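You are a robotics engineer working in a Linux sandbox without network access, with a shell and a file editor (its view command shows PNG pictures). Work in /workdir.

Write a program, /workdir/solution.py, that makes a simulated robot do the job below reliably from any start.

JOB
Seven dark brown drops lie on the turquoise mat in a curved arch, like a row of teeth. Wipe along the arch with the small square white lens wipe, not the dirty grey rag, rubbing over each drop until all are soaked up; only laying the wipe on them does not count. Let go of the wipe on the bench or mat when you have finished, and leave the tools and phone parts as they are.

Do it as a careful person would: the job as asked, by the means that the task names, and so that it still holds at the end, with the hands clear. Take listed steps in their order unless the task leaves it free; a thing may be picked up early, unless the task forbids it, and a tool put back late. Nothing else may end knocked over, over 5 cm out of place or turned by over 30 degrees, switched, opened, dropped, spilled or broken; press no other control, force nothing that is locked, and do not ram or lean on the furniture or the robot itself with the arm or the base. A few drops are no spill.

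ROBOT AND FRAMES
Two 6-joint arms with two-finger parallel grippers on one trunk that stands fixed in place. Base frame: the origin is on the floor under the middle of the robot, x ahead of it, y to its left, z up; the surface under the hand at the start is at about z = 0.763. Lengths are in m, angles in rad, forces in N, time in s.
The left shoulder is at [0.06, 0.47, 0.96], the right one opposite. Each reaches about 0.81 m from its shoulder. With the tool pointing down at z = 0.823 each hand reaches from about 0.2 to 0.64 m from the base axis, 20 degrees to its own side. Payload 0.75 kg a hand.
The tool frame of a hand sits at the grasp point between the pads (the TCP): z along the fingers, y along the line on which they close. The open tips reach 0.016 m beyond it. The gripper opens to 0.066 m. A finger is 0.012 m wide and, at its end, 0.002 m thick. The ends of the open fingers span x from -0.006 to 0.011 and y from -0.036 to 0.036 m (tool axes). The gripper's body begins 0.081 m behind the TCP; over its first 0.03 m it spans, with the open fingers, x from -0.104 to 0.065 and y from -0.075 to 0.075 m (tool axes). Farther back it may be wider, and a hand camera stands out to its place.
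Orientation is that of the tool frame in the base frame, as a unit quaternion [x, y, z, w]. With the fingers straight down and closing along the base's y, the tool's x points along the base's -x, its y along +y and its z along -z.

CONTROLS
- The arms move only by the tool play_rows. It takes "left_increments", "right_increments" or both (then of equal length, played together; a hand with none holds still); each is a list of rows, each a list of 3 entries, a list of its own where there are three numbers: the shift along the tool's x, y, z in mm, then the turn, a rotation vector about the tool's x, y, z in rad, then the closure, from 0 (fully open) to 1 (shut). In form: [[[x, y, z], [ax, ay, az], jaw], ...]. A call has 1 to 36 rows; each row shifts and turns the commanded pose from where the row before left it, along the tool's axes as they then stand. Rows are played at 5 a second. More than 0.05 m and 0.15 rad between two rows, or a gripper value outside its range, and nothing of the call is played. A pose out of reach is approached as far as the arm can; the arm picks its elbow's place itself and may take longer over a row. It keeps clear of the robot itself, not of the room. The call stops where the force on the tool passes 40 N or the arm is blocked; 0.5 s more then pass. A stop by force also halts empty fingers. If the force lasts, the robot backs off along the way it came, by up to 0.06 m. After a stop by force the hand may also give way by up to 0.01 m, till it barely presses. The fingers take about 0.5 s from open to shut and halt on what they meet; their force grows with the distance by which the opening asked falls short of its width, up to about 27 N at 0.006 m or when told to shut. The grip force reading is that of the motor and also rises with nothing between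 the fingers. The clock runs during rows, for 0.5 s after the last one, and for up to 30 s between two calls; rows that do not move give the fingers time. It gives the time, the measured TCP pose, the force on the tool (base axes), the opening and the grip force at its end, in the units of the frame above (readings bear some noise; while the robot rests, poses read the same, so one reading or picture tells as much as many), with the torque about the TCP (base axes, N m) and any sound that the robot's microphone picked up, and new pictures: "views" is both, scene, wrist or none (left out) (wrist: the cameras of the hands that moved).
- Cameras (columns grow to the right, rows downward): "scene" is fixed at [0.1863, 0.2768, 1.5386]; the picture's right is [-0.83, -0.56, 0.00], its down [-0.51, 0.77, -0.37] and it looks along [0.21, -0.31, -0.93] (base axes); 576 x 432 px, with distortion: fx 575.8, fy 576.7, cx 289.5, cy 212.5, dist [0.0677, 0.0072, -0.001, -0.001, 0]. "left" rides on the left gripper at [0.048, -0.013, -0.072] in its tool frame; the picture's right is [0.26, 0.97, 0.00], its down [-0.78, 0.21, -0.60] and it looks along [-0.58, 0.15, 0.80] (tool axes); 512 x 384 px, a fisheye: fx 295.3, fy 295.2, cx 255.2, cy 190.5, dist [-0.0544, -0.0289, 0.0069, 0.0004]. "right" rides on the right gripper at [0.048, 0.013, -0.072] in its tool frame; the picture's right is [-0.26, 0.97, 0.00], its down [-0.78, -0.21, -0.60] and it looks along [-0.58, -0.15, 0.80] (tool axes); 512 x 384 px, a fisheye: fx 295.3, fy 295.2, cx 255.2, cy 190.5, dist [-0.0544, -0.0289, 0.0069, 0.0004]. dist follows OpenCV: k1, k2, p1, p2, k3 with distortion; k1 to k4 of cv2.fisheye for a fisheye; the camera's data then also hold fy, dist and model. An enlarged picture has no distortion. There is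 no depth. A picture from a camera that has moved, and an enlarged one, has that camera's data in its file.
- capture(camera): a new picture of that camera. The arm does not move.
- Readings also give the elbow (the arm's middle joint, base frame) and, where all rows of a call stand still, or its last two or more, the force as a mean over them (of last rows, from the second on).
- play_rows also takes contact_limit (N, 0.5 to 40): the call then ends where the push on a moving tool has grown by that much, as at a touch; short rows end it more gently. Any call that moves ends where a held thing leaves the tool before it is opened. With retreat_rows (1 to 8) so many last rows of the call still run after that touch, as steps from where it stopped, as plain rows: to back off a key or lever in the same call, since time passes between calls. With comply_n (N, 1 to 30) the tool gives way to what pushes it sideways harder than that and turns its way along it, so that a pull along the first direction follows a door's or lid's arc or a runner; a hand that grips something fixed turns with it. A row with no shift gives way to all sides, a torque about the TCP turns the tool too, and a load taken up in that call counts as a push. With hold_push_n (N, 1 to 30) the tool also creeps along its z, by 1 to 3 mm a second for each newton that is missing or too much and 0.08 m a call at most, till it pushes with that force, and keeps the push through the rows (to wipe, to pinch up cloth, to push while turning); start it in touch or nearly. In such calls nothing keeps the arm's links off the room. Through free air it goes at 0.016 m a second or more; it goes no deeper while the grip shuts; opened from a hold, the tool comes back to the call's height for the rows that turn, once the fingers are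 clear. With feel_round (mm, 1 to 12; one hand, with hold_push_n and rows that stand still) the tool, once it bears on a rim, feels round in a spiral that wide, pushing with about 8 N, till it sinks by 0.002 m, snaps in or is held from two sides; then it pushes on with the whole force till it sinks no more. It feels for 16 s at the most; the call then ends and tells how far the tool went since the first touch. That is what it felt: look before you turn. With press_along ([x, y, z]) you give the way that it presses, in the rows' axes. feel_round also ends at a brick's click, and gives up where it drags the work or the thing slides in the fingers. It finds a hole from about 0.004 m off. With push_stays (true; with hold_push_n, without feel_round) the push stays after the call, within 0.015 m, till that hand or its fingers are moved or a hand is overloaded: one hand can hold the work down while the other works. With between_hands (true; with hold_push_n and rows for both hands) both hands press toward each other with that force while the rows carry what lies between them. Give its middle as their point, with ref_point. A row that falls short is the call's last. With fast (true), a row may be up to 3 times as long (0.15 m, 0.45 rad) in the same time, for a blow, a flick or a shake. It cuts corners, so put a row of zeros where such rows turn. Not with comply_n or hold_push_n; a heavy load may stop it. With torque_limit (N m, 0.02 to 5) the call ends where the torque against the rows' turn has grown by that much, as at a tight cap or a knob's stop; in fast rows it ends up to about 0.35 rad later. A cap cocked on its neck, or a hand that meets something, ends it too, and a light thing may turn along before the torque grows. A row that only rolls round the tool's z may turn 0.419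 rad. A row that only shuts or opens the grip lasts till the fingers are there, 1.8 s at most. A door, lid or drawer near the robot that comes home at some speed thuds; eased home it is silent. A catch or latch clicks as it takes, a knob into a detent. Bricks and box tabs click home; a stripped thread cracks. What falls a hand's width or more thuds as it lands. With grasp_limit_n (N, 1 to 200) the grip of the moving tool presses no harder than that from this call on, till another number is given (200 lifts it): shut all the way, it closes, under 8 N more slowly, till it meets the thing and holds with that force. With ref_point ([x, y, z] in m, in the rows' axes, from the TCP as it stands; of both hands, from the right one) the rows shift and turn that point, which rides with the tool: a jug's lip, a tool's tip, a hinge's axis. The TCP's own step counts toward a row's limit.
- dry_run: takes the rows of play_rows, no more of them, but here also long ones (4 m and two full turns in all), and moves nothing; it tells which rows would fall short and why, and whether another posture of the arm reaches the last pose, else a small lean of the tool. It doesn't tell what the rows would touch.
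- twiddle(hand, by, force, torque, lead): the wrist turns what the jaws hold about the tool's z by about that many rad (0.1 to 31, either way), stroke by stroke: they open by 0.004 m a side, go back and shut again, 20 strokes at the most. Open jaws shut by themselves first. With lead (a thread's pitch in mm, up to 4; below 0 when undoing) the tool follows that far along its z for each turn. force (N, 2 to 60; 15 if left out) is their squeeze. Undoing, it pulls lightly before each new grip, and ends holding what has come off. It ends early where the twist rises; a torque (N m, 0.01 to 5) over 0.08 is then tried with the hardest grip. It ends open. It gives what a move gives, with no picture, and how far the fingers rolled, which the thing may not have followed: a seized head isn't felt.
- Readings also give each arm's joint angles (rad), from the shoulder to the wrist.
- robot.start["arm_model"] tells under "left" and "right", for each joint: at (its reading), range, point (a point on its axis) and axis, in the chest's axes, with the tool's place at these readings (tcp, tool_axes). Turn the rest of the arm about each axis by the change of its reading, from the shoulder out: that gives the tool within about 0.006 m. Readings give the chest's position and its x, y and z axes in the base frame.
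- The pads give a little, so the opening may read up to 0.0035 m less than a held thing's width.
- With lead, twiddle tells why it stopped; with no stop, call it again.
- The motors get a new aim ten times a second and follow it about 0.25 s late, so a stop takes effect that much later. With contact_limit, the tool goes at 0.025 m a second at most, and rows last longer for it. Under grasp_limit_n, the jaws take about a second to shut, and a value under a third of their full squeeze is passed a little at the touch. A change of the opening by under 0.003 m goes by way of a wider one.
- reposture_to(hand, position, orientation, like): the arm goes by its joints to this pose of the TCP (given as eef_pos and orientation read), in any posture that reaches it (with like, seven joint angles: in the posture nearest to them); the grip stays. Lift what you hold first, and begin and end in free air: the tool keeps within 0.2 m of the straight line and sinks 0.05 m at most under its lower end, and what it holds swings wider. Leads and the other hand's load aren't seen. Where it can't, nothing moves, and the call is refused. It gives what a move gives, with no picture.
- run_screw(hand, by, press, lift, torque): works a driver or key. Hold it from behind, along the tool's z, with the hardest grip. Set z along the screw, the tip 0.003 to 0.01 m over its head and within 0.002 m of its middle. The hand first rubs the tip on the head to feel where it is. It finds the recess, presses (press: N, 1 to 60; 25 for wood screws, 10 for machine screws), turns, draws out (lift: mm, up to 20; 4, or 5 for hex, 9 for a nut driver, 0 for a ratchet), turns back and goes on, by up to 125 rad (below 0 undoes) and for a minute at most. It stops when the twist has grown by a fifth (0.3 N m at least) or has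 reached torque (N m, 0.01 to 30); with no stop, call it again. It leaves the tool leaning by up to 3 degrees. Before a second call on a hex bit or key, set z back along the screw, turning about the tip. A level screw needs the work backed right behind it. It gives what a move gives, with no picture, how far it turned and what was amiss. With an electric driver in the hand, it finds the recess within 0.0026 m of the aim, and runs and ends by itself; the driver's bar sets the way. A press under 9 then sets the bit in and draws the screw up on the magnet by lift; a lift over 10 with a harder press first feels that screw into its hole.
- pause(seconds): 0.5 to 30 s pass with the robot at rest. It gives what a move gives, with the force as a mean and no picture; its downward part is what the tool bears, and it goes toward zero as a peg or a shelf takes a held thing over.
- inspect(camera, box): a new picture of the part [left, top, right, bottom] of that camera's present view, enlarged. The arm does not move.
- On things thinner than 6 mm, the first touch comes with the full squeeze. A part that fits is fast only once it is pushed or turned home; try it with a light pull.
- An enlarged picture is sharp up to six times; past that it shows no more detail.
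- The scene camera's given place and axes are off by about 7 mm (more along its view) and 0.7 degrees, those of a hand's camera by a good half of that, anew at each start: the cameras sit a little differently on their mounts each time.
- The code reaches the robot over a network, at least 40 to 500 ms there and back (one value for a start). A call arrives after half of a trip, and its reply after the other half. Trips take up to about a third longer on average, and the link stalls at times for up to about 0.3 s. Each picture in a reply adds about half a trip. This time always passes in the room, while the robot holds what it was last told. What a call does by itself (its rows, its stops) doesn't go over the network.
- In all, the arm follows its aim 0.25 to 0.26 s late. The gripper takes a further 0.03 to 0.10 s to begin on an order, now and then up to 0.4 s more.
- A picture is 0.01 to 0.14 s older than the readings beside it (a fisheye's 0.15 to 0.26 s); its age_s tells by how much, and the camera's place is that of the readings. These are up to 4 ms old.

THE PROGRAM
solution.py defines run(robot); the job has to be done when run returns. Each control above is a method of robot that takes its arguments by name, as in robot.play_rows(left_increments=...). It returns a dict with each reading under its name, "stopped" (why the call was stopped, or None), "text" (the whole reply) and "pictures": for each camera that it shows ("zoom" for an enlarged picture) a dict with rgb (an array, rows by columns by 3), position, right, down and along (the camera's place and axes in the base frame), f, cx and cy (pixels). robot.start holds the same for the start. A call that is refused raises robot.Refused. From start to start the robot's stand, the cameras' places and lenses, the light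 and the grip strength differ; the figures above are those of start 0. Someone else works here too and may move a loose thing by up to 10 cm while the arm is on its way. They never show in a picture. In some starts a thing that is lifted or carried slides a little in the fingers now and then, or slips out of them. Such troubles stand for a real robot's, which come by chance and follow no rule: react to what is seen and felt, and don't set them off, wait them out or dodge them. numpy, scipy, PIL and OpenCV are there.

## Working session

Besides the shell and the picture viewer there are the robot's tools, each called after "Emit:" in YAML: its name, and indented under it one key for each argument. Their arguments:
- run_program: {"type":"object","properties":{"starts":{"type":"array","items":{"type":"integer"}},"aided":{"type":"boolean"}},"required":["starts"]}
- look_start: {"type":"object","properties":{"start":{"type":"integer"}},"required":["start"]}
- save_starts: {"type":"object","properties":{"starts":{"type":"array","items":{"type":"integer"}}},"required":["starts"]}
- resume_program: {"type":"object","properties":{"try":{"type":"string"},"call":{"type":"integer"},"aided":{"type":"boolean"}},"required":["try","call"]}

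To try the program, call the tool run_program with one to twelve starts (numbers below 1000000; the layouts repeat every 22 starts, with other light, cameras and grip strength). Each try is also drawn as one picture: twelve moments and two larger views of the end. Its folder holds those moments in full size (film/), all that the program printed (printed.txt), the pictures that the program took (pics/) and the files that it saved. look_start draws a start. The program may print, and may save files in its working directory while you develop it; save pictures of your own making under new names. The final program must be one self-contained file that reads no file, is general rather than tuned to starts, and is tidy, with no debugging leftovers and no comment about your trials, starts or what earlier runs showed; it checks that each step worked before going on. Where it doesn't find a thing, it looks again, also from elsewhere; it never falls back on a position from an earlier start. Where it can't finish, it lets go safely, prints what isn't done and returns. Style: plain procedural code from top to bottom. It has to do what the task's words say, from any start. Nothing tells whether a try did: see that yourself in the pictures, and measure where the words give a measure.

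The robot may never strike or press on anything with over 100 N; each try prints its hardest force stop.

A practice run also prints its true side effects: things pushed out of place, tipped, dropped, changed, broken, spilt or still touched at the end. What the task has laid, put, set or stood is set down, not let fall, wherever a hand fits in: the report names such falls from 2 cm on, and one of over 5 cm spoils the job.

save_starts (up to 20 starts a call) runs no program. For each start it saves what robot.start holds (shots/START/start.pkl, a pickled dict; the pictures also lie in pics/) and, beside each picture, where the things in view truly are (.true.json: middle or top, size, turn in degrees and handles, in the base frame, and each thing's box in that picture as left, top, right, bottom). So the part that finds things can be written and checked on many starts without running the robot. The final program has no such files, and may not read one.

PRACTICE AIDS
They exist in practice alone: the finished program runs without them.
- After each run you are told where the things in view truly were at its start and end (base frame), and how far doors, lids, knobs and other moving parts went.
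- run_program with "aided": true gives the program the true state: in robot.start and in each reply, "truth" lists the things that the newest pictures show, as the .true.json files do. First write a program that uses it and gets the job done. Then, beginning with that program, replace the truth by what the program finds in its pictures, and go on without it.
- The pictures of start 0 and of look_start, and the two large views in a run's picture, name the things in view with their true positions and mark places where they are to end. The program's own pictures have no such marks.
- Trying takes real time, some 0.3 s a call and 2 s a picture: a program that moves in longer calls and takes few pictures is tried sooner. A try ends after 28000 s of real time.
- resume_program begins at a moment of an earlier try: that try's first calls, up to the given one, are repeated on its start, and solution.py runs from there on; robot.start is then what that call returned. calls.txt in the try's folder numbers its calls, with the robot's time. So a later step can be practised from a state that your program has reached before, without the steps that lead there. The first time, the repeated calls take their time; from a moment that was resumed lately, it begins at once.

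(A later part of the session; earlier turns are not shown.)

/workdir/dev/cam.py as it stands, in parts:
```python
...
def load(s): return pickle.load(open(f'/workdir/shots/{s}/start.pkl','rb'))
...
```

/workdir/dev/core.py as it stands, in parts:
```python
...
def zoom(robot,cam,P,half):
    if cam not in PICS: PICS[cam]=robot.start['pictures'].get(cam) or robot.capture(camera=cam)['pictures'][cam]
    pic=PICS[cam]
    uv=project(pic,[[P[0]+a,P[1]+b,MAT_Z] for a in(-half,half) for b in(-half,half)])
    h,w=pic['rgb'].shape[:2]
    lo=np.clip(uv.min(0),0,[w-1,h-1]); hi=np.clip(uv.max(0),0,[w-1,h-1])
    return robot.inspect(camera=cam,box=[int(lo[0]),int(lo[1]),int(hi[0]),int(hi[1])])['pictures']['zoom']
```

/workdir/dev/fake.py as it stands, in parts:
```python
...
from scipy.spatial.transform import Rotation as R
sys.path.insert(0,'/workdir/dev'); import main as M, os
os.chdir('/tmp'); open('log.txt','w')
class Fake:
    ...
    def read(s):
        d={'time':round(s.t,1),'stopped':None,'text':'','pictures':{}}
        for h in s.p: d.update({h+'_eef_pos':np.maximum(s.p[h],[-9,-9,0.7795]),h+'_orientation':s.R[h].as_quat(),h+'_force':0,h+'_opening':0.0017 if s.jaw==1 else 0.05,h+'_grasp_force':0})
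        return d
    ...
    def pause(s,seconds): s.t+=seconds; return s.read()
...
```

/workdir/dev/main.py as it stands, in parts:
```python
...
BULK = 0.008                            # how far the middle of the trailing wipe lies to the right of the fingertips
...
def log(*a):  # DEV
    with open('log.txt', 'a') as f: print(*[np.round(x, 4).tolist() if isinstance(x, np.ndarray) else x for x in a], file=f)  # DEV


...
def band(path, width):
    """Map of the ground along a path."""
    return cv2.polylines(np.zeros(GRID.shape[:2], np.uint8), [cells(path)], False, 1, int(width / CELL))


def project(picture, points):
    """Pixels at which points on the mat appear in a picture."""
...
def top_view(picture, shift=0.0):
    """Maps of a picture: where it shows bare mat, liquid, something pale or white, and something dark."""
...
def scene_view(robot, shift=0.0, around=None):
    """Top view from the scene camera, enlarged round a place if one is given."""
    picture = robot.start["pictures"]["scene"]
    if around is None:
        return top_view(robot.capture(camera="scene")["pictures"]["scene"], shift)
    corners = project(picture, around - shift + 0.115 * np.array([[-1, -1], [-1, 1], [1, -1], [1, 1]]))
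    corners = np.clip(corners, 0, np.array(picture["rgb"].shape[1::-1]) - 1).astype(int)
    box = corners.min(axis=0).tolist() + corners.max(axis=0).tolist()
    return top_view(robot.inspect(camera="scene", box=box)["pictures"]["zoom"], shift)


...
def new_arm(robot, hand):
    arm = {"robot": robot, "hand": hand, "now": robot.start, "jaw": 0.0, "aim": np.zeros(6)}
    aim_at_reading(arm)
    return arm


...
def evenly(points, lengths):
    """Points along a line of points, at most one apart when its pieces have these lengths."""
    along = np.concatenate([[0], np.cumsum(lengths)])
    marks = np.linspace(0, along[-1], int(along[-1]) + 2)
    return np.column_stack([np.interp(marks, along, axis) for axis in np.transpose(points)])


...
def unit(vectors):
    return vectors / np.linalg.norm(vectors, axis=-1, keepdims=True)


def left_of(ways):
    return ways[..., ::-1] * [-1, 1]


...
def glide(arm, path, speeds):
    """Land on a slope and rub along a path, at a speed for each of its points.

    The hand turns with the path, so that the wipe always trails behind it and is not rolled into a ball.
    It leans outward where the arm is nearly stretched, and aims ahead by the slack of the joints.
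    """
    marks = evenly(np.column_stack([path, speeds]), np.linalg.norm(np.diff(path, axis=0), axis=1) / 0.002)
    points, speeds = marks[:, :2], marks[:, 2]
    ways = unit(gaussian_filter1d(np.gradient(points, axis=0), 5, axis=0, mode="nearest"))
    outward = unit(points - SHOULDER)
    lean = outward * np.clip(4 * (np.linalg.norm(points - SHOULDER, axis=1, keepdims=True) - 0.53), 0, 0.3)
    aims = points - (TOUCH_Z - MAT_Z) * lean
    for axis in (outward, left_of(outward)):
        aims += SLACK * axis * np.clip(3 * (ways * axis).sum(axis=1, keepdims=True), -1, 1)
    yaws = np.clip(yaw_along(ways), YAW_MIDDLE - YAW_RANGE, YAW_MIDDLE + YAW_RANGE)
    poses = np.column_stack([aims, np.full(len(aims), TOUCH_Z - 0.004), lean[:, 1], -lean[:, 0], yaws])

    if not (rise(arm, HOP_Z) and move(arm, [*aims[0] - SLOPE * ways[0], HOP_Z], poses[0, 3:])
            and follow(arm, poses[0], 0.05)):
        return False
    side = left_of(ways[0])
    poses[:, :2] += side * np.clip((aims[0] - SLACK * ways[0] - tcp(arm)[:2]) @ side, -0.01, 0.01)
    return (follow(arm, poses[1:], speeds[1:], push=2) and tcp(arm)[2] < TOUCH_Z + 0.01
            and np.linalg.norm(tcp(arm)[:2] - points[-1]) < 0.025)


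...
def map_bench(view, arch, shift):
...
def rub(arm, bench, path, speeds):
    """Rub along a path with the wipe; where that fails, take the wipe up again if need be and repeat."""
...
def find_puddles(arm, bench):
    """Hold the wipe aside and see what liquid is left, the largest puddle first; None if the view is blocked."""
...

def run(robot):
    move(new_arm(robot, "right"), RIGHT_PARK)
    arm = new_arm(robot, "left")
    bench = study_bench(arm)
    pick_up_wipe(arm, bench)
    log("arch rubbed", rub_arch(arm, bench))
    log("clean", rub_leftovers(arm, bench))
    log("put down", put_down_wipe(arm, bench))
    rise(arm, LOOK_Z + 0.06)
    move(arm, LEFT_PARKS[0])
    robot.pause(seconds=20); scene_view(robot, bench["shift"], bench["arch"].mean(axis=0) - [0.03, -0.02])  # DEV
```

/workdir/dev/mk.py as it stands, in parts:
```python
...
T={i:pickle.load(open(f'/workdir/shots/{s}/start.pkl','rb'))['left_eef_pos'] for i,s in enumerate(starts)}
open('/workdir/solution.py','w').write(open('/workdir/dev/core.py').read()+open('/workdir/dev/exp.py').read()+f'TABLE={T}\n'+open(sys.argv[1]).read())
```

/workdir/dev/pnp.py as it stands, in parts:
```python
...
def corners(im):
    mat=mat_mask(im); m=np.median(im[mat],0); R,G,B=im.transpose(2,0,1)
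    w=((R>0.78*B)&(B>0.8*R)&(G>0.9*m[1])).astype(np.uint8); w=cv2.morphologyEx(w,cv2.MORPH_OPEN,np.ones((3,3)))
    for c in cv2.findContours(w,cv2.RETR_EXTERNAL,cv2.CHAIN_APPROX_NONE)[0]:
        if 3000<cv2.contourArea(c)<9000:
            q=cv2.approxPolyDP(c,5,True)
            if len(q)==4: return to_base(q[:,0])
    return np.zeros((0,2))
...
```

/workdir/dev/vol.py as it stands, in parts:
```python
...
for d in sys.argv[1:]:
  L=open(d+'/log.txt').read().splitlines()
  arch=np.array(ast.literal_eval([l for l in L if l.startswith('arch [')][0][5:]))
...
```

View /tmp/m.png

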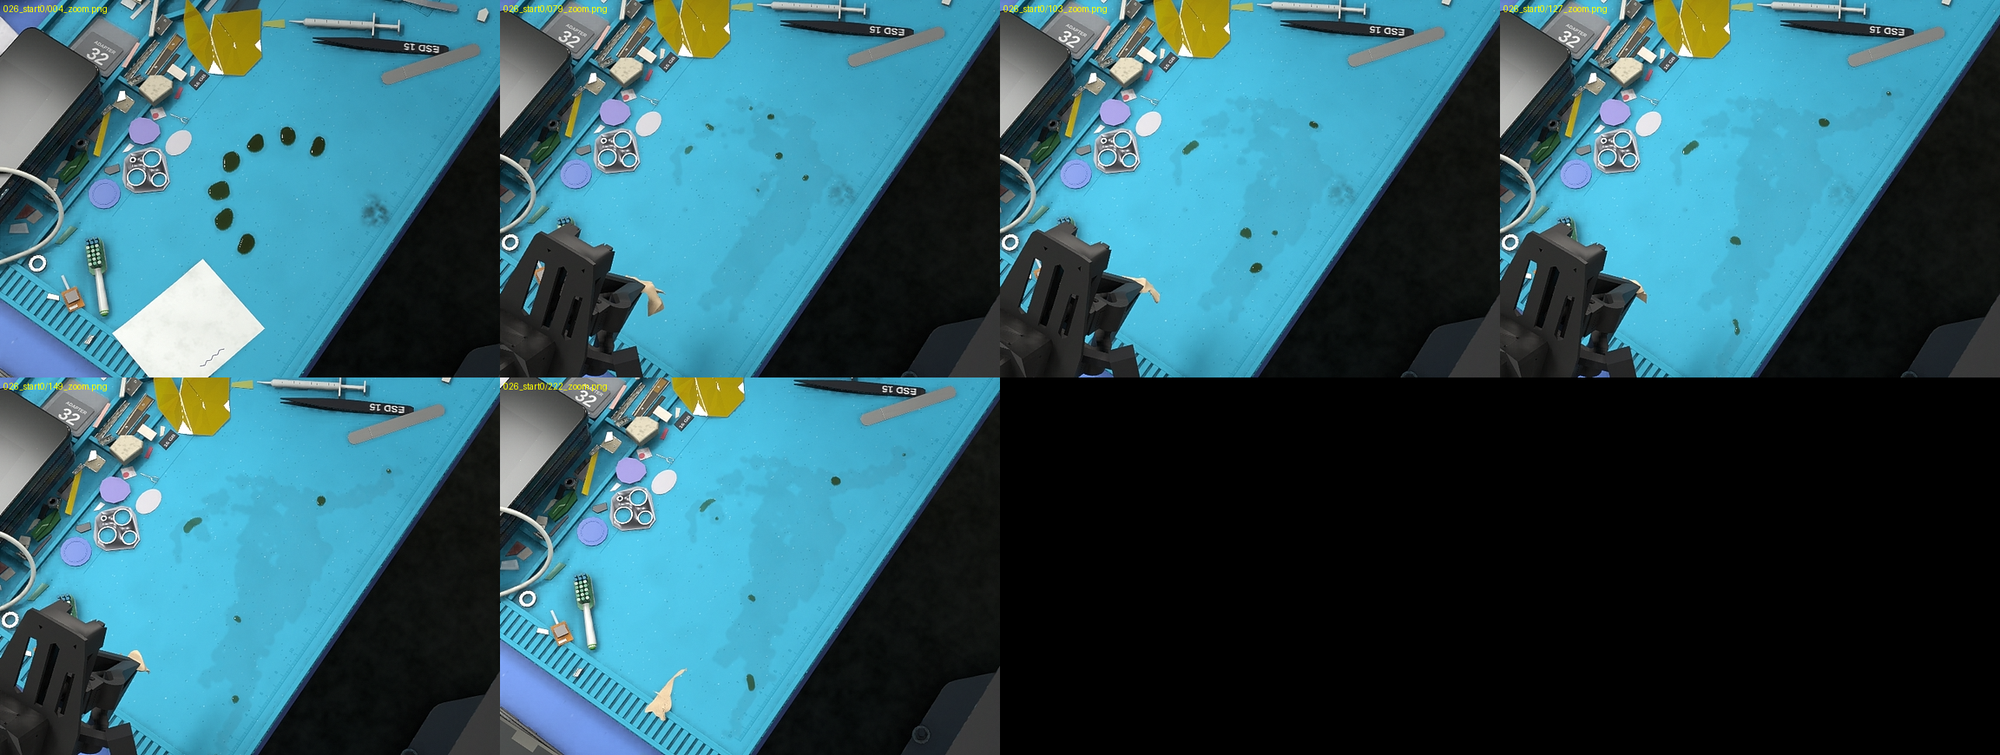

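```bash
cd /workdir; cat > dev/build.py <<'E'
"""build.py EXP RUN: solution.py = main.py without run() + bench data of an earlier run + experiment"""
import sys,re,glob,json,ast,base64,numpy as np,cv2
from PIL import Image
sys.path.insert(0,'/workdir/dev'); import main as M
def lp(f):
    j=json.load(open(f[:-4]+'.json')); p={k:(np.array(v) if isinstance(v,list) else v) for k,v in j.items()}
    p['rgb']=np.array(Image.open(f).convert('RGB')); return p
s=open('/workdir/dev/main.py').read(); s=s[:s.index('def run(robot)')]
d='/workdir/runs/'+sys.argv[2]; L=open(d+'/log.txt').read().splitlines()
shift=re.search(r'shift (\[.*?\])',[l for l in L if l.startswith('seen')][0]).group(1)
arch=[l for l in L if l.startswith('arch [')][0][5:]
S=np.array(ast.literal_eval(shift)); A=np.array(ast.literal_eval(arch))
b=M.map_bench(M.top_view(lp(d+'/pics/003_scene.png'),S),A+S,S); cv2.imwrite('/tmp/clear.png',b['clear']*255)
png=base64.b64encode(cv2.imencode('.png',b['clear'],[cv2.IMWRITE_PNG_BILEVEL,1])[1]).decode()
s+='''
def resumed(robot, jaw=1.0, yaw=0.0):
    import base64
    log("arch", np.array(%s)); log("seen shift", np.array(%s))
    arm = new_arm(robot, "left"); arm["jaw"] = jaw; shift = np.array(%s); arch = np.array(%s) + shift
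    robot.start["pictures"] = robot.capture(camera="scene")["pictures"]
    clear = cv2.imdecode(np.frombuffer(base64.b64decode("%s"), np.uint8), 0) > 0
    return arm, map_bench({"mat": clear, "pale": clear & False}, arch, shift)
'''%(arch,shift,shift,arch,png)
open('/workdir/solution.py','w').write(s+open('/workdir/dev/'+sys.argv[1]).read())
E
cat > dev/ov.py <<'E'
"""rectified, contrast-enhanced surveys with the glides that led to them: ov.py RUN [first last]"""
import sys,glob,json,re,ast,numpy as np,cv2
sys.path.insert(0,'/workdir/dev')
import main as M
from PIL import Image,ImageDraw
def lp(f):
    j=json.load(open(f[:-4]+'.json')); p={k:(np.array(v) if isinstance(v,list) else v) for k,v in j.items()}
    p['rgb']=np.array(Image.open(f).convert('RGB')); return p
T=[]
for arg in sys.argv[1:]:
  d,*sel=arg.split(':'); d='/workdir/runs/'+d
  L=open(d+'/log.txt').read().splitlines()
  shift=np.array(ast.literal_eval(re.search(r'shift (\[.*?\])',[l for l in L if l.startswith('seen')][0]).group(1)))
  arch=np.array(ast.literal_eval([l for l in L if l.startswith('arch [')][0][5:]))+shift
  fs=sorted(glob.glob(d+'/pics/*zoom.png'),key=lambda f:int(f.split('/')[-1].split('_')[0]))
  S=[[]]
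  for l in L:
    if l.startswith('ZOOM'): S.append([])
    if l.startswith('GLIDE'): S[-1].append(np.array(ast.literal_eval(l[6:])))
  S=S[:-1][-len(fs):]; fs=fs[-len(S):]
  c=arch.mean(0)-[0.03,-0.012]; res=0.0005; W,H=520,320
  gy,gx=np.meshgrid(c[1]+res*(W/2-np.arange(W)),c[0]+res*(H/2-np.arange(H)))
  px=lambda p:((c[1]-p[1])/res+W/2,(c[0]-p[0])/res+H/2)
  for k in (eval('list(range(len(fs)))[%s]'%':'.join(sel)) if sel else range(len(fs))):
    p=lp(fs[k]); uv=M.project(p,np.dstack([gx,gy])-shift).astype(np.float32)
    im=cv2.remap(p['rgb'].astype(np.float32),uv[...,0],uv[...,1],cv2.INTER_LINEAR)
    R,G,B=im.transpose(2,0,1); mat=((G>1.5*R)&(B>1.5*R)&(B>0.95*G)&(G>60))
    yy,xx=np.mgrid[:H,:W]/500.; X=np.stack([xx**i*yy**j for i in range(4) for j in range(4-i)],-1); w=mat.copy()
    for _ in range(8):
        bg=X@np.linalg.lstsq(X[w],im[w],rcond=None)[0]; w=mat&(B>0.985*bg[...,2])&(B<1.06*bg[...,2])
    r=(im/np.maximum(bg,1)).astype(np.float32); rs=cv2.GaussianBlur(r,(0,0),0.7)
    pud=((r[...,2]<0.6)&(G>1.02*B)&(G>R)).astype(np.uint8); pud[:15]=0; pud[:,:15]=0; out=[]
    for q in cv2.findContours(cv2.morphologyEx(pud,cv2.MORPH_CLOSE,np.ones((5,5))),cv2.RETR_EXTERNAL,cv2.CHAIN_APPROX_NONE)[0]:
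        m=cv2.drawContours(np.zeros_like(pud),[cv2.convexHull(q)],-1,1,-1)>0
        if m.sum()>6:
            pos=np.array([gx[m].mean(),gy[m].mean()])
            if pos[0]<arch[:,0].max()+0.022 and pos[1]>arch[-1,1]-0.075 and np.median(r[m&(pud>0)][:,0])<0.85: out.append((m.sum()*0.25,m.sum()*0.25*-np.log(np.percentile(r[m&(pud>0)][:,1],25)),np.linalg.norm(arch-pos,axis=1).min()))
    txt='%s/%d n %d area %d aOD %d near sites %d'%(d[-11:],k,len(out),sum(o[0] for o in out),sum(o[1] for o in out),sum(o[1] for o in out if o[2]<0.015)); print(txt)
    I=Image.fromarray(np.clip(210+(rs-1)*700,0,255).astype(np.uint8)); D=ImageDraw.Draw(I)
    for q in arch: x,y=px(q); D.ellipse([x-14,y-14,x+14,y+14],outline=(0,160,0))
    for i,s in enumerate(S[k]): D.line([px(q) for q in s],fill=(0,0,255)); D.text(px(s[-1]),str(i),fill=(255,0,0))
    D.rectangle([0,H-14,330,H],fill='white'); D.text((4,H-13),txt,fill=(200,0,0)); T.append(I)
n=min(3,len(T)); O=Image.new('RGB',(W*n,H*((len(T)+n-1)//n)))
for k,t in enumerate(T): O.paste(t,(W*(k%n),H*(k//n)))
O.save('/tmp/o.png')
E
python - <<'E'
s=open('/workdir/dev/main.py').read()
s=s.replace('''    marks = evenly(np.column_stack([path, speeds])''','''    log("GLIDE", np.array(path))  # DEV
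    marks = evenly(np.column_stack([path, speeds])''')
s=s.replace('''    box = corners.min(axis=0)''','''    log("ZOOM")  # DEV
    box = corners.min(axis=0)''')
open('/workdir/dev/main.py','w').write(s)
E
cat > dev/x6.py <<'E'
def loop(arm, bench, offset, lane, speeds, end=0.085):
    arch = bench["arch"]; across = unit(arch[0] - arch[-1]); inward = left_of(across)
    line = arch + offset * unit(arch - (arch[0] + arch[-1]) / 2)
    turn = np.radians([0, 30, 60, 90])[:, None]
    bend = line[-1] + (lane - 0.025) * inward + 0.025 * (np.sin(turn) * inward + (1 - np.cos(turn)) * across)
    path = np.array([line[0] + 0.02 * inward, *line, *bend, arch[0] + lane * inward, arch[0] + lane * inward + end * across])
    rub(arm, bench, path, [speeds[0]] * (len(line) + 2) + [speeds[1]] * 4 + [speeds[2], speeds[3]][-1:])
    bench["rubbed"] += band(path[len(line):] - BULK * inward, 0.03)
def run(robot):
    arm, bench = resumed(robot)
    loop(arm, bench, 0.004, 0.03, (0.018, 0.015, 0, 0.04)); find_puddles(arm, bench)
    loop(arm, bench, 0.010, 0.06, (0.012, 0.018, 0, 0.045)); find_puddles(arm, bench)
    robot.pause(seconds=30); find_puddles(arm, bench)
E
python dev/build.py x6.py 020_start7
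```

```text
(no output)
```

Emit:
resume_program:
  try: "020_start7"
  call: 18

```text
start 7: the program ran to its end; ended at 153 s after 24 calls; force stops 0; side effects: wipe is still touched; picture: runs/027_start7/film.png
truly, at the start (base frame, m): lens wipe middle [0.34, 0.24, 0.764], its own corners [[0.315, 0.292, 0.767], [0.293, 0.206, 0.763], [0.365, 0.189, 0.764], [0.386, 0.274, 0.766]], 100% lying open; steel spatula middle [0.308, -0.054, 0.765], turned 54.0 degrees; black tweezers arm middle [0.346, -0.049, 0.767], turned to 3.0 degrees (shut 3.0, open 0.0); black tweezers middle [0.353, -0.045, 0.764], turned 29.0 degrees; glue syringe plunger middle [0.367, -0.058, 0.766], slid to 0.0 (shut 0.0, open 0.019); laminator lid middle [0.386, 0.602, 0.861], turned to -0.0 degrees (shut 0.0, open 100.0); glue syringe middle [0.399, -0.039, 0.766], turned -150.0 degrees; glue crumb middle [0.297, -0.119, 0.764], turned -90.0 degrees; new screen middle [0.393, 0.38, 0.769], turned -178.0 degrees; steel spudger middle [0.392, -0.08, 0.766], turned 23.0 degrees; open phone frame middle [0.385, 0.378, 0.765], turned 179.0 degrees; backlight panel middle [0.377, 0.375, 0.761], turned -177.0 degrees; spray pump middle [0.585, 0.427, 0.924], slid to -0.0 (shut 0.0, open 0.006); flux syringe plunger middle [0.337, -0.14, 0.766], slid to 0.0 (shut 0.0, open 0.019); tape wad middle [0.291, 0.442, 0.761], turned -90.0 degrees; flux syringe middle [0.374, -0.129, 0.766], turned -164.0 degrees
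truly, at the end (base frame, m): lens wipe middle [0.34, 0.236, 0.837], its own corners [[0.332, 0.237, 0.811], [0.33, 0.237, 0.819], [0.346, 0.229, 0.832], [0.353, 0.235, 0.822]], 9% lying open; toothbrush head middle [0.423, 0.244, 0.769], turned -43.0 degrees; charging port flex middle [0.434, 0.266, 0.766], turned -118.0 degrees; film tab middle [0.347, 0.336, 0.76], turned -90.0 degrees; circuit strip middle [0.466, 0.233, 0.763], turned -90.0 degrees; lens ring middle [0.469, 0.263, 0.764], turned -90.0 degrees; round pry pick middle [0.463, 0.188, 0.764], turned -90.0 degrees; backlight panel middle [0.377, 0.375, 0.761], turned -177.0 degrees; new screen middle [0.393, 0.38, 0.769], turned -178.0 degrees; open phone frame middle [0.385, 0.378, 0.765], turned 179.0 degrees; camera bezel middle [0.447, 0.154, 0.764], turned -90.0 degrees; plastic shim middle [0.47, 0.168, 0.764], turned -90.0 degrees; warranty label middle [0.496, 0.234, 0.763], turned -90.0 degrees; antenna strip middle [0.489, 0.2, 0.763], turned -90.0 degrees; connector cover middle [0.499, 0.249, 0.763], turned -90.0 degrees; button flex middle [0.504, 0.237, 0.763], turned -90.0 degrees
truly, parts that move: black tweezers arm turns from 3 (shut) to 0 (open) degrees: 3 at the start, 3 to 3 on the way, 3 at the end; glue syringe plunger slides from 0 (shut) to 19 (open) mm: 0 at the start, 0 to 0 on the way, 0 at the end; laminator lid turns from 0 (shut) to 100 (open) degrees: -0 at the start, -0 to -0 on the way, -0 at the end; spray pump slides from 0 (shut) to 6 (open) mm: -0 at the start, -0 to -0 on the way, -0 at the end; flux syringe plunger slides from 0 (shut) to 19 (open) mm: 0 at the start, 0 to 0 on the way, 0 at the end
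```

```bash
cd /workdir; R=027_start7; tail -5 runs/$R/printed.txt; grep -E "SURVEY|REACH|top" runs/$R/log.txt | cut -c1-200; python dev/ov.py $R
```

```text
SURVEY t 70.7 area 362 [(132, 0.4, 0.115), (73, 0.346, 0.158), (72, 0.335, 0.235), (66, 0.394, 0.137), (13, 0.356, 0.113), (6, 0.381, 0.064)]
SURVEY t 119.1 area 269 [(135, 0.328, 0.236), (98, 0.335, 0.156), (22, 0.341, 0.136), (14, 0.356, 0.113)]
SURVEY t 152.0 area 268 [(134, 0.328, 0.236), (97, 0.335, 0.156), (22, 0.341, 0.136), (14, 0.356, 0.113)]
/027_start7/0 n 8 area 405 aOD 340 near sites 211
/027_start7/1 n 7 area 277 aOD 239 near sites 79
/027_start7/2 n 5 area 309 aOD 284 near sites 78
```

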